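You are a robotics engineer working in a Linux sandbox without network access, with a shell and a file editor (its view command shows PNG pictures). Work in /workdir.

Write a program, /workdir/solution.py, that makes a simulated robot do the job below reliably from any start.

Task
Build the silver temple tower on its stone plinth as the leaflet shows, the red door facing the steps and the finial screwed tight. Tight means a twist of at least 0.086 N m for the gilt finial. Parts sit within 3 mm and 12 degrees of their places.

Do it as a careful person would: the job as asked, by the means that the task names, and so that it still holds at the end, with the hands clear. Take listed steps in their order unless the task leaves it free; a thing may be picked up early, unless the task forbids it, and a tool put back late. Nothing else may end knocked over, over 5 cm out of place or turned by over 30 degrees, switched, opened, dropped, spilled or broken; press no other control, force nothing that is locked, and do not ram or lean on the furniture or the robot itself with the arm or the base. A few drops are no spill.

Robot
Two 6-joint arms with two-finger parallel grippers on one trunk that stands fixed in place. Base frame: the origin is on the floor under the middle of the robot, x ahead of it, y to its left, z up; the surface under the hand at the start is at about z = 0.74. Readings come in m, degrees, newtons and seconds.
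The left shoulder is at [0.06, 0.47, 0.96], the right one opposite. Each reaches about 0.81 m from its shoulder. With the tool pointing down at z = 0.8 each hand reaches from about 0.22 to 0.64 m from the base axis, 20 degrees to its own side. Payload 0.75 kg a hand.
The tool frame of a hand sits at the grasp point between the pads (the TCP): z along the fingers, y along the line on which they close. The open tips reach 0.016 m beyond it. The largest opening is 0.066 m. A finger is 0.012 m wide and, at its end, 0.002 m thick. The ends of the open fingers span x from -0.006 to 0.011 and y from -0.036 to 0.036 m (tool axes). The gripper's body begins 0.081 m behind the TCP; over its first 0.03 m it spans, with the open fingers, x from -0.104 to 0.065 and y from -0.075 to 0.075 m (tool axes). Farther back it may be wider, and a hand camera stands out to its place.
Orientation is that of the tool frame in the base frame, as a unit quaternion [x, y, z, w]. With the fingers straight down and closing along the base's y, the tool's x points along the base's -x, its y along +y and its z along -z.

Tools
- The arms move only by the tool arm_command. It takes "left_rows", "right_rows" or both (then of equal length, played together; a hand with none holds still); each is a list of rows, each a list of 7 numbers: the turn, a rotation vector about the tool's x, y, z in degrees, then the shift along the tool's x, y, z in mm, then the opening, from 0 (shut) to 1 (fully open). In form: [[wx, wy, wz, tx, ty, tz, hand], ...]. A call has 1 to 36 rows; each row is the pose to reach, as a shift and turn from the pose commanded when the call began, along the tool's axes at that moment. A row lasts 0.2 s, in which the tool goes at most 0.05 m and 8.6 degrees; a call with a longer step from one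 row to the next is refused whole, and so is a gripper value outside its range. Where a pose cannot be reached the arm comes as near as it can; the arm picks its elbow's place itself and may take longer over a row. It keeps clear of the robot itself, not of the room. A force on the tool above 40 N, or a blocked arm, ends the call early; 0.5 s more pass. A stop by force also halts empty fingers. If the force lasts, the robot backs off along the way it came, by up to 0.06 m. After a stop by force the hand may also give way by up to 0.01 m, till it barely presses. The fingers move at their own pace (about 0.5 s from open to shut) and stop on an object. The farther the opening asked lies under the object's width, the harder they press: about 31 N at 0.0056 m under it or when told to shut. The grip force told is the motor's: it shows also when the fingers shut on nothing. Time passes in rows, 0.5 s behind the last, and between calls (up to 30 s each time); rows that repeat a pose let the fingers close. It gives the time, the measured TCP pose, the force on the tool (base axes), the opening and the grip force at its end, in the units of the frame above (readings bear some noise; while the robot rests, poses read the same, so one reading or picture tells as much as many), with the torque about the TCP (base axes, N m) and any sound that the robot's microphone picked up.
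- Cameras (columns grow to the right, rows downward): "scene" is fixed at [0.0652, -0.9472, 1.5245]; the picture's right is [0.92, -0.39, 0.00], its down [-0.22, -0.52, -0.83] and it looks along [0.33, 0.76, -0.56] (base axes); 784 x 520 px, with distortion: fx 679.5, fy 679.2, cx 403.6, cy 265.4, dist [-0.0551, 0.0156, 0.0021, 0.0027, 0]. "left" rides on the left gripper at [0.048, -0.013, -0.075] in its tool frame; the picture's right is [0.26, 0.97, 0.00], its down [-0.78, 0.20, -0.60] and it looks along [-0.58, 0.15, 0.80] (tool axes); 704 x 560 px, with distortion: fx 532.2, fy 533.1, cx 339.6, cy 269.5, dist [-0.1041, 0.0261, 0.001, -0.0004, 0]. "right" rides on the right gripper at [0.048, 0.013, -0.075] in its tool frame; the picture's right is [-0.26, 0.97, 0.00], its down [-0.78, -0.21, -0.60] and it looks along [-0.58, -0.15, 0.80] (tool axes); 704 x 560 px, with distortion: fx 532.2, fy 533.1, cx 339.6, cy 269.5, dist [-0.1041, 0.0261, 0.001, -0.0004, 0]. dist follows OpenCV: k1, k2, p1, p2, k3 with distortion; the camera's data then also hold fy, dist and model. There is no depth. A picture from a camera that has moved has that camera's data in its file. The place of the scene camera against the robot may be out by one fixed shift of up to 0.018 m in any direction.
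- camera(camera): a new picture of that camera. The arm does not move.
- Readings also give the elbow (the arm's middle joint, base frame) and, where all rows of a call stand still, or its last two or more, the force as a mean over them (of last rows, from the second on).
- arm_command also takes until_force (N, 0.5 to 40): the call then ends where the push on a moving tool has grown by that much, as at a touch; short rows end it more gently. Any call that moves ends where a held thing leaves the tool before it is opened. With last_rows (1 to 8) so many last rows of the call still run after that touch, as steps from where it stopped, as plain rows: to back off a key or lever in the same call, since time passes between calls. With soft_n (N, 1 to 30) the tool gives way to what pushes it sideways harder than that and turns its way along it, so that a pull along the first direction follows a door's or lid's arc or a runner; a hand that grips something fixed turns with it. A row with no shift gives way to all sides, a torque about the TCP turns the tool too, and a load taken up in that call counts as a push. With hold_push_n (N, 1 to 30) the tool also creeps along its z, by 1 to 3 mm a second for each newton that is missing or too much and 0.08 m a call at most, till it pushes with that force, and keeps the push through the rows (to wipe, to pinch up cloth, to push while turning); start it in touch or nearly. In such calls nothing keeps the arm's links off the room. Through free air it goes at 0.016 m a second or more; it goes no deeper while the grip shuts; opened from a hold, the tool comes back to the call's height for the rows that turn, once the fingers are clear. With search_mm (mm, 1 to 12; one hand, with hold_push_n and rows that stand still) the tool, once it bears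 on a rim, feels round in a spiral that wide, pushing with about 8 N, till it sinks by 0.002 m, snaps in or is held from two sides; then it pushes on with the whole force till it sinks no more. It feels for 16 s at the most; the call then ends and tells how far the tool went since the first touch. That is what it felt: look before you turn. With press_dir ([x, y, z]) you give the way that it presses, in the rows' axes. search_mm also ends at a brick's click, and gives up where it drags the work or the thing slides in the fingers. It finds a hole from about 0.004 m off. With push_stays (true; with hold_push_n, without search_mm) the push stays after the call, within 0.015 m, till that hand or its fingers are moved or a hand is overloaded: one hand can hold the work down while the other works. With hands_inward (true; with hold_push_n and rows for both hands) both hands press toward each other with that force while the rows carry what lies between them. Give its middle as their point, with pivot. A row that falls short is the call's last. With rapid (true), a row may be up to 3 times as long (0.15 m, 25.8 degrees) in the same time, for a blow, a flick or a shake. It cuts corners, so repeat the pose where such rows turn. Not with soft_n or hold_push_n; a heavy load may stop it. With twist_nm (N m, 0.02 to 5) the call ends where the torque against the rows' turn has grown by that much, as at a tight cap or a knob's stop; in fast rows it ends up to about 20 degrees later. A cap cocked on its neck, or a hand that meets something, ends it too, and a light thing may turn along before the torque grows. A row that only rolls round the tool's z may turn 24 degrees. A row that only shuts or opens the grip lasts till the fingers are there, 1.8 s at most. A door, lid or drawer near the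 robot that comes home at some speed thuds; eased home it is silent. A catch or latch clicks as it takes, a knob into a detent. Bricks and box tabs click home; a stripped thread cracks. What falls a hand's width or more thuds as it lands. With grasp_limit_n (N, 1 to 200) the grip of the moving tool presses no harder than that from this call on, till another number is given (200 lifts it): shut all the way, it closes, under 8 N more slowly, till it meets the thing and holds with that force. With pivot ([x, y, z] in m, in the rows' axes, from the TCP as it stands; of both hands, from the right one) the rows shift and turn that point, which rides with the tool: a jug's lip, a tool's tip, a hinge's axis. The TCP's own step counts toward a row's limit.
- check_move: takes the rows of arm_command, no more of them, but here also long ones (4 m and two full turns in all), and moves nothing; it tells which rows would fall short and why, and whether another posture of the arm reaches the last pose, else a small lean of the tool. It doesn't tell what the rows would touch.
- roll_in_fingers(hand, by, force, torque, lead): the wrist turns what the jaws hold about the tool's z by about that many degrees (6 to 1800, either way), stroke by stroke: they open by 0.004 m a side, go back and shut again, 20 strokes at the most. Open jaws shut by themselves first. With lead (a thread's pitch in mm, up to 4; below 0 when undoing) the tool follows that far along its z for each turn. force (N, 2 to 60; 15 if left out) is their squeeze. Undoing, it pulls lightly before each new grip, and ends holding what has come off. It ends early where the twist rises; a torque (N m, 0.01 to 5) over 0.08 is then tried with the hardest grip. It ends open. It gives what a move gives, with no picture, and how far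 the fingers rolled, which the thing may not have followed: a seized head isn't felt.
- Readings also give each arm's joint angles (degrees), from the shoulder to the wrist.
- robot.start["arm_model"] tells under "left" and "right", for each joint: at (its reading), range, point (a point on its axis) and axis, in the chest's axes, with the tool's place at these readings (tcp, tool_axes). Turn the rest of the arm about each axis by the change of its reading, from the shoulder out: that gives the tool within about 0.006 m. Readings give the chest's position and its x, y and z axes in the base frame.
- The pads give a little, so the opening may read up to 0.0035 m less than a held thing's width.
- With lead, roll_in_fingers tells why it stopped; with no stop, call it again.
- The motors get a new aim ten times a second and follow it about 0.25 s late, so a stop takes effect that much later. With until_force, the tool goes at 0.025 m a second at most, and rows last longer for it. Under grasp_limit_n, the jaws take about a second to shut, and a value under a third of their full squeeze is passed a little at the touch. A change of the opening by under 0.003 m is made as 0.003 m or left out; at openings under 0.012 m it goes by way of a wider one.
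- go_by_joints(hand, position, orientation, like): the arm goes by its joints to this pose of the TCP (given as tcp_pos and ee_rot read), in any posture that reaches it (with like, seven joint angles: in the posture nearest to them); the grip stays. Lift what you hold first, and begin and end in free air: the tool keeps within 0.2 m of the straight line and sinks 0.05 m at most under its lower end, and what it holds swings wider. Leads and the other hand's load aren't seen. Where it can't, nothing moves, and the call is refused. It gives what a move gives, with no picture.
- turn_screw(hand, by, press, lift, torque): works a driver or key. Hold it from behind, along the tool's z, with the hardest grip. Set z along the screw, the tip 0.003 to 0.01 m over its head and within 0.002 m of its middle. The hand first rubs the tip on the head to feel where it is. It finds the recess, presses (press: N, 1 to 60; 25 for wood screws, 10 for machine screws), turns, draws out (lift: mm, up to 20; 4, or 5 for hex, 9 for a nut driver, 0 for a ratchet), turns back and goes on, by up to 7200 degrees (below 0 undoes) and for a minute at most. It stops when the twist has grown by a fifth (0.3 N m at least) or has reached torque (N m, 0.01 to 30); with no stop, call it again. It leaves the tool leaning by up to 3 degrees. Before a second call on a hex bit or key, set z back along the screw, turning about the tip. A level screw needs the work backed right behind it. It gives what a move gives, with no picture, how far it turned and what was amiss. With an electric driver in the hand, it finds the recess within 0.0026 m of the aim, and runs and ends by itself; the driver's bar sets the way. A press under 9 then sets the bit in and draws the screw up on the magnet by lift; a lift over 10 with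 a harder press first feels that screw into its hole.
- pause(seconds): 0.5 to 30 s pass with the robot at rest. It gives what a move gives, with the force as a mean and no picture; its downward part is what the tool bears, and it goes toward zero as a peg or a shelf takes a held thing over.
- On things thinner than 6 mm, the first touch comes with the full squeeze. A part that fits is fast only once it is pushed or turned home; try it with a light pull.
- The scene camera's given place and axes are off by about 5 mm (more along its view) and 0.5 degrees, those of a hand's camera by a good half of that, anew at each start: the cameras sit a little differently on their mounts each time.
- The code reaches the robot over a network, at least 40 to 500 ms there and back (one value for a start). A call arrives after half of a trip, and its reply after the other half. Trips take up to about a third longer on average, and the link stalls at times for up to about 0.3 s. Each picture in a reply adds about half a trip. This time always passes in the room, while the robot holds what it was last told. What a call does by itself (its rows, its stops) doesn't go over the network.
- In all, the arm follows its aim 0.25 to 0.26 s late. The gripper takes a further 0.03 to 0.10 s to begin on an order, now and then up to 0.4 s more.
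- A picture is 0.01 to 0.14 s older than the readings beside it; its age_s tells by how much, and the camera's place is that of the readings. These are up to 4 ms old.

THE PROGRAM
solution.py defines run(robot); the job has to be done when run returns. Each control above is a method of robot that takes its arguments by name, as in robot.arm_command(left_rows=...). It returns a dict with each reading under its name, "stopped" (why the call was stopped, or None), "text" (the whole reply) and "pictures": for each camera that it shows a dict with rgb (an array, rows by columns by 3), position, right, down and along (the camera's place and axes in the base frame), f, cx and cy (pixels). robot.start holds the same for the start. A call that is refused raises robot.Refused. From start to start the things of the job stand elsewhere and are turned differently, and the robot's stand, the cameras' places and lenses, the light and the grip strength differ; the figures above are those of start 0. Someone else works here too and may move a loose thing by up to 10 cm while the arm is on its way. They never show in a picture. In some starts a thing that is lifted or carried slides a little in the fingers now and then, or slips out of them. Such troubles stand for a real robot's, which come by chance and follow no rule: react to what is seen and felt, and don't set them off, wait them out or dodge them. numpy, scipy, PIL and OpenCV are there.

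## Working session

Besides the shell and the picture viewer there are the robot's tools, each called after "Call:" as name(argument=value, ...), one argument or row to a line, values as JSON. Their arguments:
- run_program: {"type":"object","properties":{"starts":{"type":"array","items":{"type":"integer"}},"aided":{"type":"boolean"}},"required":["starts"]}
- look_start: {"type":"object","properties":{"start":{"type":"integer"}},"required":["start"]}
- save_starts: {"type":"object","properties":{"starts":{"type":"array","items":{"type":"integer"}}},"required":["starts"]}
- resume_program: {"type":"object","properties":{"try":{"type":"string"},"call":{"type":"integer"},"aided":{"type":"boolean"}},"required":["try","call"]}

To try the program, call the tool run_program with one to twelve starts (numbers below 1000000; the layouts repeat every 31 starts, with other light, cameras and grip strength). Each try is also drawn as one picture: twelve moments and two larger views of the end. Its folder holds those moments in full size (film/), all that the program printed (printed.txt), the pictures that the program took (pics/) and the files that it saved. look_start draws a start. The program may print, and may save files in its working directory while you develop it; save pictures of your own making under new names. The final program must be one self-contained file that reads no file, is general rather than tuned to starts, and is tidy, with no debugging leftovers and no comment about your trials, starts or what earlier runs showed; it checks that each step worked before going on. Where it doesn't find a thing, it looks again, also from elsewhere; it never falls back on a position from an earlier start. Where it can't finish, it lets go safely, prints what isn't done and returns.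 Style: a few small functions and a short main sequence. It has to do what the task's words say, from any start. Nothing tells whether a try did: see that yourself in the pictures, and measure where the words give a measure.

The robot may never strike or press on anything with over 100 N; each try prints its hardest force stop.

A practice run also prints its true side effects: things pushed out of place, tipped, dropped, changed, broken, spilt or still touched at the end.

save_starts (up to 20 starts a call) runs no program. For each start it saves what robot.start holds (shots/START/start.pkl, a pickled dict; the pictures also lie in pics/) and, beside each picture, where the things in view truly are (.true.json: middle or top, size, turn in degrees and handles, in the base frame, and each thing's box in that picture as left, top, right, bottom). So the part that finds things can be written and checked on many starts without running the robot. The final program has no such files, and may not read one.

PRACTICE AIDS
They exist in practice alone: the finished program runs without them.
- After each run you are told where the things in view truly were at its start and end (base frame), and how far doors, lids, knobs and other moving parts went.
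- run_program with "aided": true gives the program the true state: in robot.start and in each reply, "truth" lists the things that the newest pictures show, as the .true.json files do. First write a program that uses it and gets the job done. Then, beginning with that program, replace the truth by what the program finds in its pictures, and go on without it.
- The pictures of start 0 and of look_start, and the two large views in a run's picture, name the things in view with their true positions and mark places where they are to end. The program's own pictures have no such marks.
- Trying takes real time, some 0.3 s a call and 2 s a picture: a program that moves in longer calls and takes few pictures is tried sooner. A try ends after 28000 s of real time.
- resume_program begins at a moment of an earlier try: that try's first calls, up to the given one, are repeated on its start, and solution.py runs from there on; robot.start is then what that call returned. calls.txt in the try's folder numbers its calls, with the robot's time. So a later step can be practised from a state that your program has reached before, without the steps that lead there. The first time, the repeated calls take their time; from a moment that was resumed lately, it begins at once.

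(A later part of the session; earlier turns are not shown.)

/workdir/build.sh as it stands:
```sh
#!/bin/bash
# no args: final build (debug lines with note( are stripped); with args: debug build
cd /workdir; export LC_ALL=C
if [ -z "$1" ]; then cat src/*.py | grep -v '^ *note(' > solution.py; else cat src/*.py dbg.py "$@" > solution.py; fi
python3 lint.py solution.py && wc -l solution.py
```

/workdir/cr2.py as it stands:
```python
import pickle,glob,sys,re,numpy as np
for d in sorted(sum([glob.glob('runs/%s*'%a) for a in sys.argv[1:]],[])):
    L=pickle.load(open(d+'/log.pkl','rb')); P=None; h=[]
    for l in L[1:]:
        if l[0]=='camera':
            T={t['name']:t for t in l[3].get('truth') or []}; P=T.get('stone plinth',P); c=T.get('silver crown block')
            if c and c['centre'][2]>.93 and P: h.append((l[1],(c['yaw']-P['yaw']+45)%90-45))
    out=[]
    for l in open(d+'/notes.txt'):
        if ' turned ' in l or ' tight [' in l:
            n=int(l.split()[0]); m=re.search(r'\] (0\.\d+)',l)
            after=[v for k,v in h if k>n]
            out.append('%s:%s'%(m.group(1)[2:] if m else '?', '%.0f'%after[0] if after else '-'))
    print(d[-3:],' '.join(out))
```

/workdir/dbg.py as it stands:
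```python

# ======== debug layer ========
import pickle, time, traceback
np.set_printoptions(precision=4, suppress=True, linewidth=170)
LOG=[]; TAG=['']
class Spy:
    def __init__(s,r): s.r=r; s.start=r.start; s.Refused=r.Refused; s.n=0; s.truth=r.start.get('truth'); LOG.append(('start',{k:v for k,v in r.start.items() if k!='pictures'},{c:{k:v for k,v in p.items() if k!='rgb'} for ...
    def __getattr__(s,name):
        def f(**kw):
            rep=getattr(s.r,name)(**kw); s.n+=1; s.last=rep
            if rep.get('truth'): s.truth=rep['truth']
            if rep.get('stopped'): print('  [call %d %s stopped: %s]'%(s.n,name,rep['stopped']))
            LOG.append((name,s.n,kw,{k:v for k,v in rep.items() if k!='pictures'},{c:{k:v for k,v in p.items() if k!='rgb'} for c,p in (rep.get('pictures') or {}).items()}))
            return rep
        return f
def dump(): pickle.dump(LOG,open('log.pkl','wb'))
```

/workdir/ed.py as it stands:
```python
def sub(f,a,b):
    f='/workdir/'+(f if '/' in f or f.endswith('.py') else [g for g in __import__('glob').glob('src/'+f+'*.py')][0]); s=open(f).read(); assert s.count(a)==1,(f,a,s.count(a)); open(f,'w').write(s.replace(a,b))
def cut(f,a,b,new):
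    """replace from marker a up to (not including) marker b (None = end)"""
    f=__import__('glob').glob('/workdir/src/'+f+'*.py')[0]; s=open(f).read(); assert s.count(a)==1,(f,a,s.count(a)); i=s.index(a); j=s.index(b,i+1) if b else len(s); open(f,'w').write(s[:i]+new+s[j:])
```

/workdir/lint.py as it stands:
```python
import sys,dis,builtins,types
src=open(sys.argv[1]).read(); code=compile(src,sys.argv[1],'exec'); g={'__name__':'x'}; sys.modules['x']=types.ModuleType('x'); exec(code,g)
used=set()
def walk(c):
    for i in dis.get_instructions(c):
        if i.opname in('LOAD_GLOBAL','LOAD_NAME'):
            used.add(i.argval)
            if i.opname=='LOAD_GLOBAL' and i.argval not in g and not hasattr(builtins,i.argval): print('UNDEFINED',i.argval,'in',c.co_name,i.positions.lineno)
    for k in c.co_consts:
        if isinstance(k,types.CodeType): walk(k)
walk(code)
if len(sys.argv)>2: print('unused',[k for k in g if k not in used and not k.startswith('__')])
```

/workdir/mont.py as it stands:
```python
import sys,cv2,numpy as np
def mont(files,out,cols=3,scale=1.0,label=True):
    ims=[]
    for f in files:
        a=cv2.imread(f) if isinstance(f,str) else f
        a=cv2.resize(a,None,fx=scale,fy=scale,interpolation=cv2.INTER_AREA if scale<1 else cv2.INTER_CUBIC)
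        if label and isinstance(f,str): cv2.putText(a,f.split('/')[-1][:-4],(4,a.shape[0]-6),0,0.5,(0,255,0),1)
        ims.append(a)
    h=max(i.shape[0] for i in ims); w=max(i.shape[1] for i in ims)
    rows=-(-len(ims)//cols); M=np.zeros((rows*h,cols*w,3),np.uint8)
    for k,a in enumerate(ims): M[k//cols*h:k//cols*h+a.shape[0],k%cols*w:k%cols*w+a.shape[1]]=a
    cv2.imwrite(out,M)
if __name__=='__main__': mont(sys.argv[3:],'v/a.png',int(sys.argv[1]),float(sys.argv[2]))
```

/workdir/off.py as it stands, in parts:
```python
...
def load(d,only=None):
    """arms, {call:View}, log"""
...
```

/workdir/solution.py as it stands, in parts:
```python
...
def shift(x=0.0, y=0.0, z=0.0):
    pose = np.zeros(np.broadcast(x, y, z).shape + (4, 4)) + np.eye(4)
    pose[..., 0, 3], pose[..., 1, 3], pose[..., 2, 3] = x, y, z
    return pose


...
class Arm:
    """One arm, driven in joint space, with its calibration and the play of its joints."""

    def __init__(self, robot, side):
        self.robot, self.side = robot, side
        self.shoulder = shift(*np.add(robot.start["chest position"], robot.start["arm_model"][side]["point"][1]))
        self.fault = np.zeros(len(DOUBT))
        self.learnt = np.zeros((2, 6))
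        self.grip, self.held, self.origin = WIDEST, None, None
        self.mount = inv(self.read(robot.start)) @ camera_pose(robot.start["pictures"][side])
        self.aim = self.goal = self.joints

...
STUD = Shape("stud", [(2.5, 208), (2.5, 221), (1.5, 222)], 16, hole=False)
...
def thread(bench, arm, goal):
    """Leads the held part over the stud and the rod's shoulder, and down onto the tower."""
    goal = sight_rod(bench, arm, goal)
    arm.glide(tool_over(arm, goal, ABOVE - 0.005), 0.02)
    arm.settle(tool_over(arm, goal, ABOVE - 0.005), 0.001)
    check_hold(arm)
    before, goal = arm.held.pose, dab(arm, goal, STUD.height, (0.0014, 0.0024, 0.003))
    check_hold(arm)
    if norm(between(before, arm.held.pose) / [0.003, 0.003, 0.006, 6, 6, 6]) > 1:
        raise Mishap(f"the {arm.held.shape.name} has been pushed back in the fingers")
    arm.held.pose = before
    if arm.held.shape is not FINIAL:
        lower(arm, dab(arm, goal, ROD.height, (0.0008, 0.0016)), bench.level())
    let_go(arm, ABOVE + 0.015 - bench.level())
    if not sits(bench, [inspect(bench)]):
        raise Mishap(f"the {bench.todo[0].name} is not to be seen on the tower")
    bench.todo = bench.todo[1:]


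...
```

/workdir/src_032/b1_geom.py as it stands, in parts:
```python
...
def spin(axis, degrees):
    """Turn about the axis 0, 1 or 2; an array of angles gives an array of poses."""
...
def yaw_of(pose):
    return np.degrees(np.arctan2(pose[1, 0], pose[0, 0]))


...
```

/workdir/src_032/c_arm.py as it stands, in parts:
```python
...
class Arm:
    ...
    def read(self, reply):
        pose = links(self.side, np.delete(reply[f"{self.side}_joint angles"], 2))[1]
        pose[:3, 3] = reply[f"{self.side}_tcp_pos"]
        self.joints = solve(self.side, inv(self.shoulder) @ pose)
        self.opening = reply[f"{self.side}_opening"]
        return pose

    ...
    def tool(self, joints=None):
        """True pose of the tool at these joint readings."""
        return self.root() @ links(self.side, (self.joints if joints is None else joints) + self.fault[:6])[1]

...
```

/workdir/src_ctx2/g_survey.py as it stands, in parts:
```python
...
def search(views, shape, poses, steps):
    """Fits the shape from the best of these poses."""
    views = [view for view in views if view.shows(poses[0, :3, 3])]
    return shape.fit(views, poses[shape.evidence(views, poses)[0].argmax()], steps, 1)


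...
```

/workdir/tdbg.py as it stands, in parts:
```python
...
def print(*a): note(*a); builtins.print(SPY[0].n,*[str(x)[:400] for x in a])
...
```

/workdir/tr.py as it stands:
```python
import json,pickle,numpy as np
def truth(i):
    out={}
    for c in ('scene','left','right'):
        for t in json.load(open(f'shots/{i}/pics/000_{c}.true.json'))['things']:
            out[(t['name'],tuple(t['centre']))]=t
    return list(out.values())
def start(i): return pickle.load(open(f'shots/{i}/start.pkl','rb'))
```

```bash
cd /workdir && cat > al7.py <<'EOF'
"""where the dabs succeeded and failed, in the frame of the hand's azimuth"""
from off import *
import sys
def threads(d):
    arms,V,L=load(d,only=[]); S=pickle.load(open(d+'/states.pkl','rb')); last=S[max(S)]
    for a,s in zip(arms,last['arms']): a.fault=s['fault']
    C={l[1]:l for l in L[1:]}; out=[]; N=open(d+'/notes.txt').read().split('\n'); cur=None
    offs=[np.zeros(2)]+[spin(2,turn+30*k)[:2,0]*r for k,r in enumerate((1.4,2.4,3.)) for turn in (0,180,60,240,120,300)]
    for l in N:
        w=l.split()
        if len(w)<2: continue
        if w[1]=='MOVE':
            m=re.search(r'MOVE (.*) (left|right)',l); cur=dict(name=m[1],side=m[2],dabs=[],call=int(w[0]),low=[]); out.append(cur); dab=None
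        if w[1]=='over' and w[2]=='0.222':
            v=np.array(re.search(r'\[(.*)\]',l)[1].split(),float); arm=arms[cur['side']=='right']; arm.read(C[int(w[0])][3]); T=arm.tool()
            st=S[max(k for k in S if k<=int(w[0]))]; py=yaw_of(st['bench']['plinth'])
            cur['T']=T; cur['q']=arm.joints.copy(); cur['py']=py
            dab=dict(over=v,off=offs[len(cur['dabs'])],pos=T[:3,3]*1e3,s=[]); cur['dabs'].append(dab)
        elif w[1]=='over': dab=None
        if w[1]=='sink' and dab:
            v=np.array(re.search(r'\[(.*)\]',l)[1].split(),float); dab['s'].append(8-v[2]); arm.read(C[int(w[0])][3]); dab.setdefault('p',[]).append(arm.tool()[:3,3]*1e3)
        if w[1]=='lower':
            arm.read(C[int(w[0])][3]); cur['low'].append(arm.tool()[:3,3]*1e3)
    return [t for t in out if t['dabs']]
if __name__=='__main__':
  for a in sys.argv[1:]:
    d=glob.glob('runs/'+a)[0]; print(d)
    for t in threads(d):
        T=t['T']; az=np.degrees(np.arctan2(T[1,0],T[0,0])); R=spin(2,-az)[:2,:2]
        D=t['dabs']; ok=max(D[-1]['s'])>5
        base=np.mean([x['pos'][:2]-x['off'] for x in D],0)
        print('%4d %-15s %-5s az %4.0f q %s n %2d ok %d  off(base) %s off(hand) %s  over %s'%(t['call'],t['name'],t['side'],az,t['q'].round(0),len(D),ok,D[-1]['off'].round(1),(R@D[-1]['off']).round(1),D[-1]['over'][:2]))
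EOF
python3 al7.py 032_start340 032_start313 031_start169 031_start223
```

```text
runs/032_start340
  83 terrace         right az   92 q [ 52.  39.  53.  26.  57. 132.] n  7 ok 1  off(base) [ 0.7 -1.2] off(hand) [-1.2 -0.7]  over [-0.6  0.9]
 225 shrine room     right az   92 q [ 51.  37.  56.  30.  54. 128.] n  7 ok 1  off(base) [ 0.7 -1.2] off(hand) [-1.2 -0.6]  over [0.  1.1]
 348 widest roof     left  az    2 q [  63.   21.   83.  -39.   63. -100.] n  1 ok 1  off(base) [0. 0.] off(hand) [0. 0.]  over [-1.  -0.5]
 455 spacer          left  az    2 q [  63.   21.   83.  -38.   63. -101.] n  1 ok 1  off(base) [0. 0.] off(hand) [0. 0.]  over [-0.3 -0. ]
 502 wide roof       right az   91 q [ 52.  39.  53.  25.  58. 133.] n  5 ok 1  off(base) [-0.7 -1.2] off(hand) [-1.2  0.7]  over [-0.2  0.1]
 599 spacer          left  az  -88 q [ 40.  16.  90.  31.  52. 118.] n  1 ok 1  off(base) [0. 0.] off(hand) [0. 0.]  over [-0.1 -0.1]
 648 medium roof     left  az  -88 q [ 40.  16.  91.  32.  51. 117.] n  1 ok 1  off(base) [0. 0.] off(hand) [0. 0.]  over [0.4 0.2]
 694 spacer          left  az  -88 q [ 40.  16.  92.  32.  51. 117.] n  1 ok 1  off(base) [0. 0.] off(hand) [0. 0.]  over [-0.1 -0.7]
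 740 narrow roof     right az   92 q [ 52.  38.  55.  28.  55. 131.] n  5 ok 1  off(base) [-0.7 -1.2] off(hand) [-1.2  0.7]  over [0.1 0.3]
 842 spacer          right az   92 q [ 52.  40.  50.  24.  59. 134.] n  7 ok 1  off(base) [ 0.7 -1.2] off(hand) [-1.2 -0.7]  over [-0.   0.2]
 949 narrowest roof  left  az  -87 q [ 40.  16.  91.  31.  52. 118.] n  1 ok 1  off(base) [0. 0.] off(hand) [0. 0.]  over [-0.3  0.1]
 996 crown block     right az   92 q [ 52.  39.  52.  25.  57. 133.] n  5 ok 1  off(base) [-0.7 -1.2] off(hand) [-1.2  0.7]  over [-0.1 -0.5]
1148 crown block     right az   92 q [ 52.  40.  51.  25.  58. 133.] n  5 ok 1  off(base) [-0.7 -1.2] off(hand) [-1.2  0.7]  over [-0.4 -0.2]
1292 crown block     right az   92 q [ 53.  45.  40.  20.  67. 138.] n  3 ok 1  off(base) [-1.4  0. ] off(hand) [0.  1.4]  over [-0.  0.]
1404 finial          left  az  122 q [50. 34. 53. -2. 92. -7.] n  2 ok 1  off(base) [1.4 0. ] off(hand) [-0.7 -1.2]  over [ 0.1 -0.2]
runs/032_start313
  80 terrace         right az  103 q [27. 23. 80. 44. 70. 97.] n  9 ok 1  off(base) [-2.1 -1.2] off(hand) [-0.7  2.3]  over [-0.1 -0.4]
 220 shrine room     right az   13 q [  51.   12.   96.  -31.   45. -118.] n  3 ok 1  off(base) [-1.4  0. ] off(hand) [-1.4  0.3]  over [0.3 0.2]
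 295 widest roof     right az  103 q [28. 24. 79. 40. 70. 99.] n  3 ok 1  off(base) [-1.4  0. ] off(hand) [0.3 1.4]  over [-0.  0.]
 355 spacer          right az  103 q [ 29.  24.  76.  36.  72. 103.] n  3 ok 1  off(base) [-1.4  0. ] off(hand) [0.3 1.4]  over [0.2 0.2]
 413 wide roof       right az  103 q [27. 24. 80. 45. 70. 96.] n  1 ok 1  off(base) [0. 0.] off(hand) [0. 0.]  over [-0. -0.]
 464 spacer          right az   13 q [  51.   13.   95.  -30.   45. -119.] n  9 ok 1  off(base) [-2.1 -1.2] off(hand) [-2.3 -0.7]  over [ 0.3 -0.3]
 588 medium roof     right az   13 q [  51.   14.   94.  -27.   47. -122.] n  3 ok 1  off(base) [-1.4  0. ] off(hand) [-1.4  0.3]  over [-0.3 -0. ]
 679 spacer          right az  103 q [ 31.  25.  73.  30.  74. 108.] n  1 ok 1  off(base) [0. 0.] off(hand) [0. 0.]  over [-0.9 -0.4]
 736 narrow roof     right az   13 q [  50.   14.   94.  -26.   47. -122.] n  3 ok 1  off(base) [-1.4  0. ] off(hand) [-1.4  0.3]  over [ 0.3 -0.1]
 796 spacer          right az   13 q [  51.   14.   94.  -28.   46. -121.] n  3 ok 1  off(base) [-1.4  0. ] off(hand) [-1.4  0.3]  over [-0.2  0.2]
 868 narrowest roof  right az   13 q [  50.   14.   93.  -27.   47. -122.] n  3 ok 1  off(base) [-1.4  0. ] off(hand) [-1.4  0.3]  over [ 0.1 -0.2]
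 935 crown block     right az  103 q [ 29.  25.  76.  38.  72. 102.] n  1 ok 1  off(base) [0. 0.] off(hand) [0. 0.]  over [-0.1 -0.4]
1018 finial          right az   73 q [ 42.  36.  50.   3.  94. 154.] n  3 ok 1  off(base) [-1.4  0. ] off(hand) [-0.4  1.3]  over [-0.2 -0.3]
runs/031_start169
  78 terrace         right az   90 q [ 53.  31.  66.  24.  55. 131.] n  5 ok 1  off(base) [-0.7 -1.2] off(hand) [-1.2  0.7]  over [0.2 0.1]
 201 shrine room     right az   91 q [ 53.  29.  70.  28.  51. 127.] n 11 ok 1  off(base) [-0.  -2.4] off(hand) [-2.4  0. ]  over [0.3 0.1]
 357 widest roof     left  az  -90 q [ 42.  15.  93.  36.  52. 115.] n  1 ok 1  off(base) [0. 0.] off(hand) [0. 0.]  over [-0.2 -0.2]
 463 spacer          left  az   -0 q [  64.   21.   82.  -31.   66. -105.] n  1 ok 1  off(base) [0. 0.] off(hand) [0. 0.]  over [0.1 0.1]
 508 wide roof       right az   90 q [ 53.  31.  68.  25.  52. 130.] n  7 ok 1  off(base) [ 0.7 -1.2] off(hand) [-1.2 -0.7]  over [-0. -0.]
 632 spacer          right az   90 q [ 54.  32.  65.  22.  56. 133.] n  7 ok 1  off(base) [ 0.7 -1.2] off(hand) [-1.2 -0.7]  over [-0.1 -0.3]
 736 medium roof     right az   90 q [ 54.  31.  66.  24.  54. 131.] n  5 ok 1  off(base) [-0.7 -1.2] off(hand) [-1.2  0.7]  over [-0.8  0. ]
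 904 spacer          left  az  -90 q [ 42.  15.  91.  34.  53. 117.] n  1 ok 1  off(base) [0. 0.] off(hand) [0. 0.]  over [-0.1 -0.1]
 952 narrow roof     right az   90 q [ 54.  31.  66.  24.  54. 131.] n  3 ok 1  off(base) [-1.4  0. ] off(hand) [0.  1.4]  over [ 0.  -0.3]
1029 spacer          left  az  -90 q [ 42.  15.  91.  33.  53. 117.] n  1 ok 1  off(base) [0. 0.] off(hand) [0. 0.]  over [-0.3  0. ]
1091 narrowest roof  left  az  -91 q [ 41.  14.  96.  43.  49. 108.] n  1 ok 1  off(base) [0. 0.] off(hand) [0. 0.]  over [ 0.1 -0. ]
1129 crown block     left  az  -90 q [ 42.  15.  92.  35.  52. 116.] n  1 ok 1  off(base) [0. 0.] off(hand) [0. 0.]  over [-0.3  0. ]
1181 finial          left  az  180 q [52. 33. 54.  2. 93. 52.] n  1 ok 1  off(base) [0. 0.] off(hand) [0. 0.]  over [0.  0.1]
runs/031_start223
  81 terrace         right az   82 q [ 53.  39.  54.  19.  56. 144.] n  9 ok 1  off(base) [-2.1 -1.2] off(hand) [-1.5  1.9]  over [0.1 0.4]
 229 shrine room     left  az   -9 q [  60.   16.   91.  -36.   54. -111.] n  1 ok 1  off(base) [0. 0.] off(hand) [0. 0.]  over [ 0.  -0.2]
 271 widest roof     left  az   -9 q [  60.   16.   91.  -34.   54. -112.] n  1 ok 1  off(base) [0. 0.] off(hand) [0. 0.]  over [-0.1 -0.1]
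 321 spacer          right az   82 q [ 53.  39.  55.  19.  56. 144.] n  9 ok 1  off(base) [-2.1 -1.2] off(hand) [-1.5  1.9]  over [-0.1 -0.1]
 469 wide roof       left  az   -8 q [  60.   16.   91.  -34.   54. -112.] n  1 ok 1  off(base) [0. 0.] off(hand) [0. 0.]  over [-0.2 -0. ]
 512 spacer          left  az   -8 q [  60.   16.   91.  -34.   55. -112.] n  1 ok 1  off(base) [0. 0.] off(hand) [0. 0.]  over [ 0.1 -0.4]
 547 medium roof     left  az  -98 q [ 36.  19.  86.  37.  61. 105.] n  1 ok 1  off(base) [0. 0.] off(hand) [0. 0.]  over [-0.7 -0. ]
 600 spacer          left  az   -8 q [  59.   17.   89.  -31.   55. -114.] n  1 ok 1  off(base) [0. 0.] off(hand) [0. 0.]  over [-0.2  0.4]
 642 narrow roof     right az   82 q [ 53.  39.  53.  18.  57. 144.] n  5 ok 1  off(base) [-0.7 -1.2] off(hand) [-1.3  0.5]  over [-0.5 -0.3]
 737 spacer          right az   82 q [ 53.  39.  55.  20.  54. 143.] n  5 ok 1  off(base) [-0.7 -1.2] off(hand) [-1.3  0.5]  over [-0.1 -0.1]
 814 narrowest roof  right az   82 q [ 53.  39.  53.  18.  57. 144.] n  1 ok 1  off(base) [0. 0.] off(hand) [0. 0.]  over [ 0.4 -0.3]
 858 crown block     left  az  -98 q [ 37.  20.  85.  34.  63. 107.] n  1 ok 1  off(base) [0. 0.] off(hand) [0. 0.]  over [0.3 0.1]
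 919 finial          left  az  172 q [49. 33. 55. -0. 91. 42.] n  1 ok 1  off(base) [0. 0.] off(hand) [0. 0.]  over [-0.3 -1. ]
```

```bash
cd /workdir && cat src/d_calib.py src/e_shape.py
```

```text
# ---------------------------------------------------------------- calibration on the parts' holes

def sample(image, pixels):
    """The image's values at an array of pixels; 0 outside it."""
    count = pixels.size // 2
    rows = np.resize(pixels.astype(np.float32), (count // 256 + 1, 256, 2))
    values = cv2.remap(image, rows, None, cv2.INTER_LINEAR).reshape((-1,) + image.shape[2:])
    return values[:count].reshape(pixels.shape[:-1] + image.shape[2:])


def table_grid(spacing, height):
    x, y = np.mgrid[0.12:0.75:spacing, -0.52:0.55:spacing]
    return np.dstack([x, y, np.full(x.shape, TABLE + height)])


PLANE = table_grid(CELL, 0)


def peaks(score, size, least):
    """Indices of the local maxima above a least value, the highest first."""
    found = (score == cv2.dilate(score, np.ones((size, size)))) & (score > least)
    return np.argwhere(found)[np.argsort(-score[found])]


def find_holes(view):
    """Pixels of small dark spots that are ringed by something brighter."""
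    plane = table_grid(0.001, 0.015)
    pixels = view.project(plane)
    grey = sample(view.rgb[..., :2].mean(-1, dtype=np.float32), pixels)
    middle = cv2.GaussianBlur(grey, (0, 0), 1.3)
    ring = cv2.erode(cv2.GaussianBlur(grey, (0, 0), 0.7), cv2.circle(np.zeros((15, 15), np.uint8), (7, 7), 7, 1))
    score = (ring - middle) / (ring + 10) * sample(view.open, pixels)
    around, spots = np.mgrid[-7:8, -7:8], []
    for i, j in peaks(score[7:-7, 7:-7], 9, 0.3) + 7:
        depth = ring[i, j] * 0.8 - grey[i - 7:i + 8, j - 7:j + 8]
        weight = np.clip(depth / max(ring[i, j] * 0.8 - middle[i, j] * 1.2, 1), 0, 1) * (norm(around, axis=0) < 7)
        spots.append(plane[i, j] + np.r_[(around * weight).sum((1, 2)) / weight.sum() * 0.001, 0])
    return view.project(np.reshape(spots, (-1, 3)))


class Marks:
    """Holes seen from many poses; adjusting them together with the arms' faults calibrates the arms."""

    def __init__(self, views, arms=()):
        self.arms, self.sightings = arms, []
        self.points, self.height, self.doubt = np.zeros((0, 3)), np.zeros(0), np.zeros(0)
        waiting = {view: pixels for view in views if len(pixels := find_holes(view))}
        while waiting:
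            matches = {view: self.match(view, pixels) for view, pixels in waiting.items()}
            view = max(waiting, key=lambda view: matches[view][0])
            self.add(view, waiting.pop(view), matches[view][1])

    def match(self, view, pixels):
        """How surely the view's holes fit the known ones after a shift, and which each of them is, or -1."""
        view.place()
        if not len(self.points):
            return len(pixels), np.full(len(pixels), -1)
        offsets = np.stack([view.cast(pixels, point[2]) - point for point in self.points], 1)[..., :2]
        trials = np.vstack([[0, 0], offsets[norm(offsets, axis=-1) < 0.11]])
        gaps = norm(offsets - trials[:, None, None], axis=-1)
        votes = np.exp(-(gaps.min(2) / 0.01) ** 2).sum(1) - (norm(trials, axis=1) / 0.055) ** 2
        gaps = gaps[votes.argmax()]
        return votes.max(), np.where(gaps.min(1) < 0.018, gaps.argmin(1), -1)

    def add(self, view, pixels, marks):
        """Adjusts everything to the view's known holes, and keeps its other holes as new ones."""
        known = marks >= 0
        self.sightings.append((view, marks[known], pixels[known]))
        if known.any():
            self.adjust()
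        marks[~known] = len(self.points) + np.arange((~known).sum())
        if not known.all():
            self.points = np.vstack([self.points, view.cast(pixels[~known], TABLE + 0.015)])
            self.height = np.r_[self.height, np.full((~known).sum(), TABLE + 0.015)]
            self.doubt = np.r_[self.doubt, np.full((~known).sum(), 0.006)]
        self.sightings[-1] = (view, marks, pixels)

    def misfit(self, values):
        faults, points = np.split(values, [len(self.arms) * len(DOUBT)])
        self.points = points.reshape(-1, 3)
        for arm, fault in zip(self.arms, faults.reshape(-1, len(DOUBT))):
            arm.fault = fault * DOUBT
        errors = []
        for view, marks, pixels in self.sightings:
            view.place()
            error = (view.project(self.points[marks]) - pixels) / 0.6
            errors.append((error / (1 + (error ** 2).sum(1, keepdims=True) / 4) ** 0.35).ravel())
        return np.concatenate(errors + [faults, (self.points[:, 2] - self.height) / self.doubt])

    def adjust(self):
        values = np.concatenate([arm.fault / DOUBT for arm in self.arms] + [self.points.ravel()])
        self.misfit(least_squares(self.misfit, values, x_scale="jac", ftol=1e-3, max_nfev=12).x)


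# ---------------------------------------------------------------- shapes and their edges in pictures

class Shape:
    """A square or round body given by (half width, height) pairs, with points along its edges."""

    def __init__(self, name, millimetres, sides=4, hole=True):
        self.name, self.profile, self.round = name, np.array(millimetres) / 1000, sides > 4
        (self.half, self.height), self.outline = self.profile.max(0), np.insert(self.profile, 1, 0, axis=1)
        turn = np.radians(np.arange(sides + 1) * 360 / sides + 45)
        rim = np.c_[np.cos(turn), np.sin(turn)] / (1 if self.round else np.cos(np.pi / 4))
        rings = np.array([np.c_[rim * half, np.full(sides + 1, z)] for half, z in self.profile])
        walls = np.cross(rings[:-1, 1:] - rings[:-1, :-1], rings[1:, :-1] - rings[:-1, :-1])
        faces = np.concatenate([np.tile(-UP, (1, sides, 1)), walls, np.tile(UP, (1, sides, 1))])
        edges = []
        for k, s in itertools.product(range(len(rings)), range(sides)):
            if np.cross(faces[k, s], faces[k + 1, s]) @ (rings[k, s] - rings[k, s + 1]) > 0:
                edges.append((rings[k, s], rings[k, s + 1], faces[k, s], faces[k + 1, s], 0.6 * (not self.round)))
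            if k:
                edges.append((rings[k - 1, s], rings[k, s], faces[k, s - 1], faces[k, s], 0.3 * (not self.round)))
            if hole and k in (0, len(rings) - 1):
                a, b = (np.r_[rim[s + n] * HOLE / 2, self.profile[k, 1]] for n in (0, 1))
                edges.append((a, b, faces[-1 if k else 0, 0], faces[-1 if k else 0, 0], 2.0))
        spread = []
        for a, b, one, other, crease in edges:
            count = int(norm(b - a) ** 0.5 / 0.02) + 1
            spread += [np.r_[a + (b - a) * (n + 0.5) / count, (b - a) / norm(b - a), one, other, crease,
                             norm(b - a) / count * 100] for n in range(count)]
        self.edges = np.array(spread)

    def on(self, other, lowest):
        """This shape together with another, from this height upward."""
        both, edges = copy.copy(self), np.vstack([self.edges, other.edges])
        both.edges = edges[edges[:, 2] > lowest]
        return both

    def evidence(self, views, poses, blur=1.2):
        """For each pose, how well the views show this shape's edges there, and how much edge was in sight."""
        total, seen = np.zeros((2, len(poses)))
        points, along, *faces, crease, length = np.split(self.edges, [3, 6, 9, 12, 13], axis=1)
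        for view in views:
            rays = carry(inv(poses), [view.eye]) - points
            one, other = (np.einsum("pij,ij->pi", rays, normals) > 0 for normals in faces)
            weight = ((one ^ other) + (one & other) * crease.T) * length.T
            shown = np.nonzero(weight)
            pixels, ahead = (view.project(carry(poses, points + along * gap)[shown]) for gap in (0, 0.0005))
            across = (ahead - pixels)[:, ::-1] * [1, -1]
            across *= blur / (norm(across, axis=1, keepdims=True) + 1e-9)
            step = norm(sample(view.tones, pixels + across) - sample(view.tones, pixels - across), axis=1)
            weight = weight[shown] * sample(view.open, pixels)
            total += np.bincount(shown[0], weight * np.log((step + 0.05) / 0.17), len(poses))
            seen += np.bincount(shown[0], weight, len(poses))
        return total, seen

    def fit(self, views, pose, steps, reach=2, own_axes=False):
        """The best pose near the given one, searched in shrinking steps, and how crisp its edges are."""
        free, best = np.flatnonzero(steps), np.zeros(np.count_nonzero(steps))
        pivot = pose @ shift(z=self.height) if own_axes else shift(*carry(pose, [UP * self.height / 2])[0])
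        for scale in (1, 1, 0.5, 0.5, 0.25, 0.25, 0.12, 0.12, 0.06):
            grid = best + np.array(list(itertools.product(range(-reach, reach + 1), repeat=len(free)))) * scale
            trials = pivot @ nudge(grid @ np.diag(steps)[free]) @ inv(pivot) @ pose
            total, seen = self.evidence(views, trials, max(2 * scale, 1.2))
            choice = (total - 0.03 * (grid ** 2).sum(1)).argmax()
            best, reach = grid[choice], 1
        return trials[choice], total[choice] / (seen[choice] + 1)

    def on_side(self):
        """Its pose when it lies on its longest side, with its bulk over the origin."""
        half, z = self.profile.T
        out, up = max(np.diff(self.profile, axis=0), key=norm)
        pose = spin(1, 90 - np.degrees(np.arctan2(out, up))) @ shift(z=-np.average(z, weights=half ** 2))
        return shift(z=-carry(pose, self.outline)[:, 2].min()) @ pose

    def resting(self, flipped):
        """Its pose when it stands at the origin, on its foot or on its head."""
        return shift(z=self.height * flipped) @ spin(0, 180 * flipped)


def roof(name, width):
    return Shape(f"{name} roof", [(width / 2, 0), (width / 2, 7), (11, 17)])


TERRACE, SHRINE = Shape("terrace", [(29, 0), (29, 14)]), Shape("shrine room", [(17, 0), (17, 30)])
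SPACER, CROWN = Shape("spacer", [(10, 0), (10, 11)]), Shape("crown block", [(8, 0), (11, 2.5), (11, 7.5), (8, 10)])
TOWER = [TERRACE, SHRINE, roof("widest", 58), SPACER, roof("wide", 51), SPACER, roof("medium", 44), SPACER,
         roof("narrow", 37), SPACER, roof("narrowest", 30), CROWN]
FINIAL = Shape("finial", [(8.7, 0), (8.7, 10.5), (3.5, 15.5), (6.2, 20), (2.3, 27), (0.8, 36)], 16, hole=False)
SLAB = Shape("plinth", [(55, 0), (55, 28)], hole=False)
STEPS = box_points((-0.015, -0.075, 0), (0.015, 0, SLAB.height), 1)
ROD = Shape("rod", [(3, 160), (3, 208)], hole=False)
CAP = Shape("crown block in its place", [(11, 201), (11, 208.5), (8, 211)], hole=False)
STUD = Shape("stud", [(2.5, 208), (2.5, 221), (1.5, 222)], 16, hole=False)
```

```bash
cd /workdir && cat src/g_survey.py
```

```text
# ---------------------------------------------------------------- finding the things

def against_wood(view, plane):
    """The plane's colours in log units against the bare wood, and where the view shows them."""
    tones, shown = sample(view.tones, view.project(plane)), view.shows(plane)
    return tones - np.median(tones[shown & (plane[..., 0] > 0.25)], 0), shown


def top_view(views, plane):
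    """The plane's colours as most views show them."""
    layers = [np.ma.array(tones, mask=~shown[..., None].repeat(3, -1))
              for tones, shown in (against_wood(view, plane) for view in views)]
    return np.ma.median(np.ma.stack(layers), 0).filled(0).astype(np.float32)


def find_plinth(views):
    """The pose of the big grey square, turned so that its bright steps lie toward -y."""
    plane = table_grid(0.004, SLAB.height)
    grey = np.clip(top_view(views, plane) @ GREY, 0, 0.35)
    blobs = plane[tuple(peaks(2 * cv2.blur(grey, (23, 23)) - cv2.blur(grey, (43, 43)) * 1.6, 15, 0.1)[:3].T)]
    dx, dy, yaw = np.mgrid[-0.009:0.01:0.003, -0.009:0.01:0.003, 0:90:3].reshape(3, -1)
    fits = []
    for blob in blobs:
        shown, poses = [view for view in views if view.shows(blob)], standing(blob[0] + dx, blob[1] + dy, yaw)
        fits.append(SLAB.fit(shown, poses[SLAB.evidence(shown, poses)[0].argmax()], [0.0015, 0.0015, 0, 0, 0, 1.5]))
    note('plinth', [(pose[:2, 3] - blob[:2], blob[:2], round(quality, 2)) for blob, (pose, quality) in zip(blobs, fits)])
    pose, quality = max(fits, key=lambda fit: fit[1], default=(None, -1))
    if quality < 0.25:
        raise Mishap("the plinth is not to be seen")
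    sides = pose @ spin(2, np.arange(0, 360, 90))
    patch = carry(sides, box_points((-0.008, -0.052, SLAB.height), (0.008, -0.04, SLAB.height), 0.004))
    brightness = [np.where(view.shows(patch), sample(view.tones, view.project(patch)).sum(-1), np.nan)
                  for view in views]
    return sides[np.nanmedian(np.hstack(brightness), 1).argmax()]


def bevelled(views, point):
    """Whether the hole at this point has the wide mouth of a part's underside."""
    rings = point + spin(2, np.arange(0, 360, 10))[:, :3, 0] * np.reshape([0, 0.0052, 0.0075], (3, 1, 1))
    middle, mouth, face = np.swapaxes([sample(view.tones, view.project(rings)) for view in views], 0, 1)
    face = np.median(face, 1, keepdims=True)
    return np.median(norm(mouth - face, axis=-1).mean(1) / norm(middle - face, axis=-1).mean(1)) > 0.095


def rate_hole(bench, views, point):
    """For each kind of part, how well it explains the hole at this point, and its pose there.

    A part that has got there unseen may be upside down.
    """
    ring = point + spin(2, np.arange(0, 360, 20))[:, :3, 0] * 0.007
    gilt = np.mean([np.median(sample(view.tones, view.project(ring)) @ GILT) for view in views]) > 0.2
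    upright = bench.ground is None or any(
        thing.sure and thing.pose[2, 2] > 0.7 and norm((thing.middle() - point)[:2]) < 0.004 for thing in bench.things)
    doubts = {False: 0} if upright else {False: 4, True: 0} if bevelled(views, point) else {False: 0, True: 4}
    rated = {}
    for shape, flipped in itertools.product(set(TOWER), doubts):
        poses = shift(*point - UP * shape.height) @ spin(2, np.arange(0, 90, 3)) @ shape.resting(flipped)
        total = shape.evidence(views, poses)[0] / len(views)
        squareness = total.max() - total.mean()
        score = total.max() + squareness + 8 * (gilt and shape is SPACER) - doubts[flipped]
        if squareness > 3 and abs(point[2] - TABLE - shape.height) < 0.007 and score > rated.get(shape, [0])[0]:
            rated[shape] = score, yaw_of(poses[total.argmax()]), flipped
    return rated


def find_parts(bench, views):
    """The parts that stand on the table, found by their holes; the first time they also refine the calibration."""
    marks, wanted = Marks(views), bench.todo[:-1]
    seen_in = [[view for view, known, _ in marks.sightings if mark in known] for mark in range(len(marks.points))]
    rated = [rate_hole(bench, seen, point) if len(seen) > 1 else {} for seen, point in zip(seen_in, marks.points)]
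    scores = np.array([[rates.get(shape, [0])[0] for rates in rated] for shape in wanted]).reshape(-1, len(rated))
    best = np.array([max(rates.values(), default=[0])[0] for rates in rated])
    scores *= (scores > best - 6) & (scores > 15)
    found = [(wanted[part], mark) for part, mark in zip(*linear_sum_assignment(-scores)) if scores[part, mark]]
    if bench.ground is None:
        for shape, mark in found:
            marks.height[mark], marks.doubt[mark] = TABLE + shape.height, 0.0007
        marks.arms = bench.arms
        marks.adjust()
        for view in views:
            view.place()
    things = []
    for shape, mark in found:
        _, yaw, flipped = rated[mark][shape]
        pose = standing(*marks.points[mark, :2], yaw) @ shape.resting(flipped)
        things.append(Thing(shape, shape.fit(seen_in[mark], pose, [0.0005, 0.0005, 0, 0, 0, 2], 1)[0]))
    return things


def covered(bench, margin):
    """Map of where the job's known things are, grown by the margin."""
    ours = np.zeros(PLANE.shape[:2], np.uint8)
    for corners in [thing.corners() for thing in bench.things] + [footprint(bench.plinth)]:
        paint(ours, corners, 1)
    return cv2.dilate(ours, disc(margin))


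def odd_spots(bench, views, shape):
    """Spots of the table, about as big as this shape, whose colour no known thing explains."""
    plane, size = table_grid(CELL, shape.half), shape.half / CELL / 2
    odd = top_view(views, plane) @ (GILT if shape in (FINIAL, SPACER) else GREY)
    odd *= (covered(bench, 0.006) == 0) & (plane[..., 0] > 0.17)
    if bench.ground is not None:
        odd *= bench.ground < TABLE + (0.01 if shape is FINIAL else TRACE / 2)
    odd = cv2.GaussianBlur(odd, (0, 0), size) - cv2.GaussianBlur(odd, (0, 0), 3 * size)
    return plane[tuple(peaks(odd, 11, 0.02).T)]


def find_stray(bench, views, shape):
    """A thing that shows no hole: the finial, or a part that has fallen on its side."""
    dx, dy, yaw = np.mgrid[-0.009:0.01:0.003, -0.009:0.01:0.003, 0:360:12].reshape(3, -1)
    fits = []
    for spot in odd_spots(bench, views, shape)[:8]:
        shown = [view for view in views if view.shows(spot)]
        poses = standing(spot[0] + dx, spot[1] + dy, yaw) @ shape.on_side()
        total, seen = shape.evidence(shown, poses)
        tries = [shape.fit(shown, pose, [0.001, 0.001, 0, 0, 0, 4], 1) for pose in poses[np.argsort(-total)[:3]]]
        tries += [shape.fit(shown, standing(*spot[:2], 0), [0.003, 0.003, 0, 0, 0, 0], 3)] * shape.round
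        fits += [(pose, (quality - np.mean(total / (seen + 1))) * len(shown) ** 0.5) for pose, quality in tries]
    note('stray', shape.name, [(pose[:3, 3].round(3).tolist(), round(float(score), 2)) for pose, score in sorted(fits, key=lambda fit: -fit[1])[:9]])
    pose, score = max(fits, key=lambda fit: fit[1], default=(None, 0))
    return [Thing(shape, pose)] if score > 1.95 else []


def survey(bench):
    """Looks the table over with both hands and notes where everything is."""
    views = []
    for arm, joints in itertools.product(bench.arms, SURVEY):
        bench.travel(arm, joints)
        views.append(arm.look())
    identify(bench, views)


def shows_wood(view, height):
    """Where the view shows bare wood behind the plane at this height, and where it shows that plane at all."""
    tones, shown = against_wood(view, PLANE + UP * height)
    tones, shown = cv2.medianBlur(tones, 5), cv2.erode(shown.astype(np.uint8), disc(0.006))
    edges = cv2.morphologyEx(tones.mean(-1), cv2.MORPH_GRADIENT, np.ones((3, 3)))
    return shown * (tones.std(-1) < 0.075) * (edges < 0.12), shown


def find_ground(bench, views):
    """Heights of the surroundings: bare wood, a trace more where nothing may be put, and other people's things."""
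    votes, seen = np.sum([shows_wood(view, 0) for view in views], 0)
    bare = ((votes > 0.6 * seen) & (seen > 1)) | covered(bench, 0.016)
    bare = cv2.morphologyEx(bare, cv2.MORPH_CLOSE, disc(0.002))
    labels, x = cv2.connectedComponents(bare, connectivity=4)[1], PLANE[..., 0]
    table = labels == np.bincount(labels[bare > 0]).argmax()
    foreign = ~cv2.morphologyEx(bare, cv2.MORPH_CLOSE, disc(0.006)).astype(bool) & (x > np.percentile(x[table], 3))
    for thing in bench.things:
        foreign &= norm(PLANE - thing.middle(), axis=-1) > 0.05
    tall = np.full(x.shape, 0.022)
    for height in (0.022, 0.034, 0.046):
        tall[~np.any([cv2.erode(shows_wood(view, height)[0], disc(0.002)) for view in views], 0)] = height + 0.012
    leaflet = (x - x[covered(bench, 0) > 0].max() - 0.015) * 1.4
    tall = np.where(leaflet > 0, np.maximum(leaflet, 0.058), tall)
    return np.float32(TABLE + np.where(foreign, tall, TRACE * (~table | (x < 0.2))))


def sits(bench, views):
    """Whether the views show the part whose turn it is on the tower; the shrine room shows by hiding the gilt rod."""
    shape, place = bench.todo[0], bench.plinth @ shift(z=bench.level())
    if shape is SHRINE:
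        rod = carry(place, box_points((-0.004, -0.004, 0.003), (0.004, 0.004, 0.009), 0.002))
        gilt = [np.percentile(sample(view.tones, view.project(rod)) @ GILT, 80)
                for view in views if view.shows(rod).all()]
        note('sits shrine', np.round(gilt, 2), round(np.median(gilt or [1]), 2))
        return np.median(gilt or [1]) < 0.19
    steps = [0.001, 0.001, 0.0015, 0, 0, 0] if shape is FINIAL else [0.001, 0.001, 0.0005, 0, 0, 2]
    pose, quality = shape.fit(views, place, steps, 1)
    note('sits', shape.name, (between(bench.plinth @ shift(z=bench.level()), pose) * [1e3, 1e3, 1e3, 1, 1, 1]).round(1), round(quality, 2))
    return quality > (CRISP if len(views) > 1 else 0.25)


def missing(bench):
    """The kinds of things that are still to be built in but are not known to be on the table."""
    return [shape for shape in dict.fromkeys(bench.todo)
            if sum(thing.shape is shape for thing in bench.things) < bench.todo.count(shape)]


def identify(bench, views):
    if bench.ground is None:
        Marks(views, bench.arms)
    bench.things = find_parts(bench, views)
    bench.plinth = find_plinth(views)
    if bench.todo[0] in missing(bench) and sits(bench, views):
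        bench.todo = bench.todo[1:]
    for shape in missing(bench):
        bench.things += find_stray(bench, views, shape)
    ground = find_ground(bench, views)
    bench.ground = ground if bench.ground is None else np.minimum(ground, bench.ground)
    bench.surveyed, bench.placed = True, False
    note('found', len(bench.things), 'of', len(bench.todo), 'plinth', bench.plinth[:2, 3].round(3), round(yaw_of(bench.plinth)))


def look_at(bench, target, eyes):
    """A view of the target from the first of these places that a hand's camera can get to, if any."""
    heights, rays = Heights(bench), np.linspace(eyes, target - [0.02, 0, 0.015], 30)
    eyes = eyes[~((rays[..., 0] < STAND_FRONT) & (rays[..., 2] < STAND_TOP)).any(0)]
    turns = pointing(*np.mgrid[0:360:15, -10:60:10].reshape(2, -1))
    arms = sorted(bench.arms, key=lambda arm: norm(arm.shoulder[:3, 3] - target))
    for least, eye, arm in itertools.product((11, 0), eyes, arms):
        tools = shift(*(eye - (turns @ arm.mount)[:, :3, 3]).T) @ turns
        x, y, z = carry(inv(tools @ arm.mount), [target])[:, 0].T
        joints = arm.joints_for(tools[np.hypot(x, y + 0.12 * z) < 0.12 * z])
        joints = joints[(leeway(joints) > least) & heights.clear(arm, joints, WIDEST, roomy=True)]
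        if len(joints):
            bench.travel(arm, min(joints, key=lambda each: abs(each - arm.goal).max()))
            return arm.look()
    return None


def redness(view, pose):
    """How much redder than its top the shrine room is where a door in its -y face would be."""
    door = box_points((-0.002, -SHRINE.half, 0.007), (0.002, -SHRINE.half, 0.015), 0.002)
    top = box_points((-0.012, -0.012, SHRINE.height), (0.012, 0.012, SHRINE.height), 0.008)
    return np.subtract(*(np.median(sample(view.tones, view.project(carry(pose, points))) @ RED)
                         for points in (door, top)))


def find_door(bench, shrine):
    """Looks at the shrine room's faces in turn and, once sure, turns its pose so that the door is toward -y."""
    faces, plain = shrine.pose @ spin(2, np.arange(0, 360, 90)), []
    for k in np.argsort(faces[:, 0, 1])[::-1]:
        eyes = carry(faces[k], [[x, y, z] for y, z in ((-0.11, 0.17), (-0.08, 0.17), (-0.13, 0.25))
                                for x in (0, 0.06, -0.06)])
        view = look_at(bench, shrine.middle(), eyes)
        with suppress(Mishap):
            face = refit(SHRINE, view, faces[k])
            note('door', k, round(redness(view, face), 2), round(yaw_of(face)))
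            if redness(view, face) > 0.25:
                shrine.pose, shrine.door_known = face, True
                return True
            plain.append(k)
    if len(plain) == 3:
        shrine.pose, shrine.door_known = np.delete(faces, plain, 0)[0], True
    return shrine.door_known


def refit(shape, view, pose):
    """The exact pose of a thing that should be near this one, standing or lying."""
    if view is None:
        raise Mishap(f"the {shape.name} cannot be looked at")
    turn = 0 if shape.round and pose[2, 2] > 0.7 else 3 if shape.round else 2
    found, quality = shape.fit([view], pose, [0.002, 0.002, 0, 0, 0, turn], 3)
    note('refit', shape.name, (between(pose, found) * [1e3, 1e3, 1e3, 1, 1, 1]).round(1), round(quality, 2))
    if quality < (FAINT if shape is SLAB else CRISP):
        raise Mishap(f"the {shape.name} is not where it should be")
    return found
```

```bash
cd /workdir && for d in runs/032_*; do echo $d $(grep -h ' friction' $d/notes.txt | cut -c1-30) $(grep -c ' turned ' $d/notes.txt); grep -h ' turned \[' $d/notes.txt | tail -1 | cut -c1-200; grep -h ' tight \[' $d/notes.txt | cut -c1-200; done; python3 cr2.py 032 2>&1 | tail -14
```

```text
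runs/032_start313 1091 friction 0.028 6
1223 turned [ 0.05  0.03  0.03 -0.03  0.01  0.03 -0.    0.01 -0.01  0.02] 0.2297
1238 tight [ 0.04  0.03 -0.    0.11  0.12  0.09  0.11  0.16] 0.2311
runs/032_start317 984 friction 0.051 6
1096 turned [ 0.02 -0.01  0.05 -0.03 -0.03 -0.    0.02 -0.03  0.01  0.01] 0.2292
1115 tight [ 0.03 -0.    0.02 -0.01  0.06  0.08  0.11  0.15] 0.2302
runs/032_start319 802 friction 0.069 6
 911 turned [-0.01  0.    0.01  0.02  0.   -0.01 -0.01  0.01  0.03  0.  ] 0.2298
 929 tight [ 0.02  0.03 -0.02  0.09  0.04  0.15  0.14] 0.231
runs/032_start320 769 friction 0.024 6
 906 turned [ 0.08  0.03  0.05  0.06  0.04  0.05  0.05  0.03  0.01  0.    0.06  0.07  0.04  0.03  0.04 -0.    0.03] 0.2293
 925 tight [0.07 0.03 0.05 0.05 0.04 0.01 0.07 0.07 0.09 0.07 0.12 0.18] 0.2303
runs/032_start321 790 friction 0.026 6
 907 turned [0.03 0.01 0.01 0.02 0.02 0.05 0.02 0.03 0.02 0.01] 0.2299
 924 tight [0.04 0.   0.03 0.05 0.1  0.13 0.1  0.1  0.17] 0.2299
runs/032_start322 699 friction 0.032 6
 816 turned [ 0.08  0.03 -0.03 -0.01 -0.01  0.03  0.01  0.03  0.01  0.03] 0.2283
 831 tight [0.01 0.01 0.06 0.03 0.08 0.11 0.13 0.15] 0.23
runs/032_start326 988 friction 0.03 6
1112 turned [ 0.02  0.01  0.01  0.    0.01  0.01  0.    0.01  0.03 -0.01] 0.2318
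1130 tight [ 0.04 -0.02 -0.01  0.02  0.1   0.13  0.14] 0.2295
runs/032_start330 815 friction 0.055 6
 932 turned [-0.02 -0.    0.01 -0.03  0.03 -0.06 -0.03  0.02 -0.04  0.03] 0.2296
 946 tight [ 0.02 -0.02  0.01  0.    0.09  0.06  0.18  0.15] 0.2305
runs/032_start331 806 friction 0.036 6
 911 turned [ 0.    0.01  0.02  0.02  0.03  0.01  0.03  0.01 -0.    0.01] 0.2291
 929 tight [-0.    0.    0.04  0.03 -0.05  0.14  0.14] 0.2296
runs/032_start334 943 friction 0.028 6
1083 turned [ 0.01  0.02  0.02  0.03 -0.    0.04  0.    0.01  0.04  0.03] 0.232
1102 tight [0.03 0.01 0.04 0.05 0.04 0.08 0.08 0.04 0.16 0.16] 0.2305
runs/032_start336 795 friction 0.033 6
 905 turned [ 0.03  0.04  0.04 -0.    0.02  0.03  0.02 -0.    0.02  0.02] 0.2279
 922 tight [0.01 0.01 0.05 0.03 0.05 0.07 0.1  0.11 0.13 0.16] 0.2304
runs/032_start340 1463 friction 0.032 6
1581 turned [ 0.01  0.01 -0.    0.04  0.04  0.03  0.02  0.03  0.    0.03] 0.2302
1600 tight [ 0.04 -0.01  0.    0.06  0.07  0.11  0.12  0.14] 0.2307
313 2308:0 2299:0 2299:0 2305:0 231:-1 2297:0 2311:-4
317 2289:1 2304:1 23:1 2305:0 2314:0 2292:0 2302:-5
319 2301:1 2304:1 2293:2 2289:2 2304:2 2298:1 231:-2
320 23:0 2293:0 2294:0 2295:0 2299:0 2293:0 2303:-4
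321 2289:-1 2292:-1 2301:-1 2335:0 2299:0 2299:0 2299:-4
322 2295:0 2293:0 2302:0 2298:0 2305:0 2283:0 23:-3
326 2299:2 2307:2 2312:2 2286:2 229:2 2318:2 2295:-1
330 2308:0 2293:0 2275:0 2295:0 2301:0 2296:0 2305:-3
331 2286:0 2302:0 2292:0 2299:0 2293:0 2291:0 2296:-4
334 2311:0 23:0 23:0 2302:0 2292:0 232:0 2305:-3
336 2304:-2 2306:0 2299:0 2292:-1 2299:-1 2279:-1 2304:-5
340 2309:0 2297:0 23:0 2323:0 2296:0 2302:0 2307:-3
```

```bash
cd /workdir && cat > /tmp/e.py <<'EOF'
from ed import *
sub('c_arm', '''        self.learnt = np.zeros((2, 6))
''', '''        self.learnt, self.bias = np.zeros((2, 6)), np.zeros(2)
''')
sub('c_arm', '''"""One arm, driven in joint space, with its calibration and the play of its joints."""''', '''"""One arm, driven in joint space, with its calibration, the play of its joints and its bias at the rod."""''')
sub('j_tower', '''    before, goal = arm.held.pose, dab(arm, goal, STUD.height, (0.0014, 0.0024, 0.003))
''', '''    before, aim = arm.held.pose, shift(*arm.bias) @ goal
    goal = dab(arm, aim, STUD.height, (0.0014, 0.0024, 0.003))
    arm.bias += 0.6 * (goal - aim)[:2, 3]
''')
sub('g_survey', '''    scores = np.array([[rates.get(shape, [0])[0] for rates in rated] for shape in wanted]).reshape(-1, len(rated))
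''', '''    scores = np.reshape([rates.get(shape, [0])[0] for shape in wanted for rates in rated], (len(wanted), len(rated)))
''')
EOF
cp /tmp/e.py e_3.py && python3 e_3.py && ./build.sh && awk 'length>120' solution.py; python3 - <<'EOF'
import numpy as np
from scipy.optimize import linear_sum_assignment
for W,R in ((0,0),(0,3),(2,0),(2,2)):
    wanted=[1]*W; rated=[{} for _ in range(R)]
    scores = np.reshape([rates.get(shape, [0])[0] for shape in wanted for rates in rated], (len(wanted), len(rated)))
    best = np.array([max(rates.values(), default=[0])[0] for rates in rated])
    scores *= (scores > best - 6) & (scores > 15)
    print(scores.shape, linear_sum_assignment(-scores))
EOF
```

```text
1489 solution.py
(0, 0) (array([], dtype=int64), array([], dtype=int64))
(0, 3) (array([], dtype=int64), array([], dtype=int64))
(2, 0) (array([], dtype=int64), array([], dtype=int64))
(2, 2) (array([0, 1]), array([0, 1]))
```

```bash
cd /workdir && cp -r src src_033 && ./build.sh tdbg.py
```

```text
UNDEFINED resumed in run 1550
1553 solution.py
```

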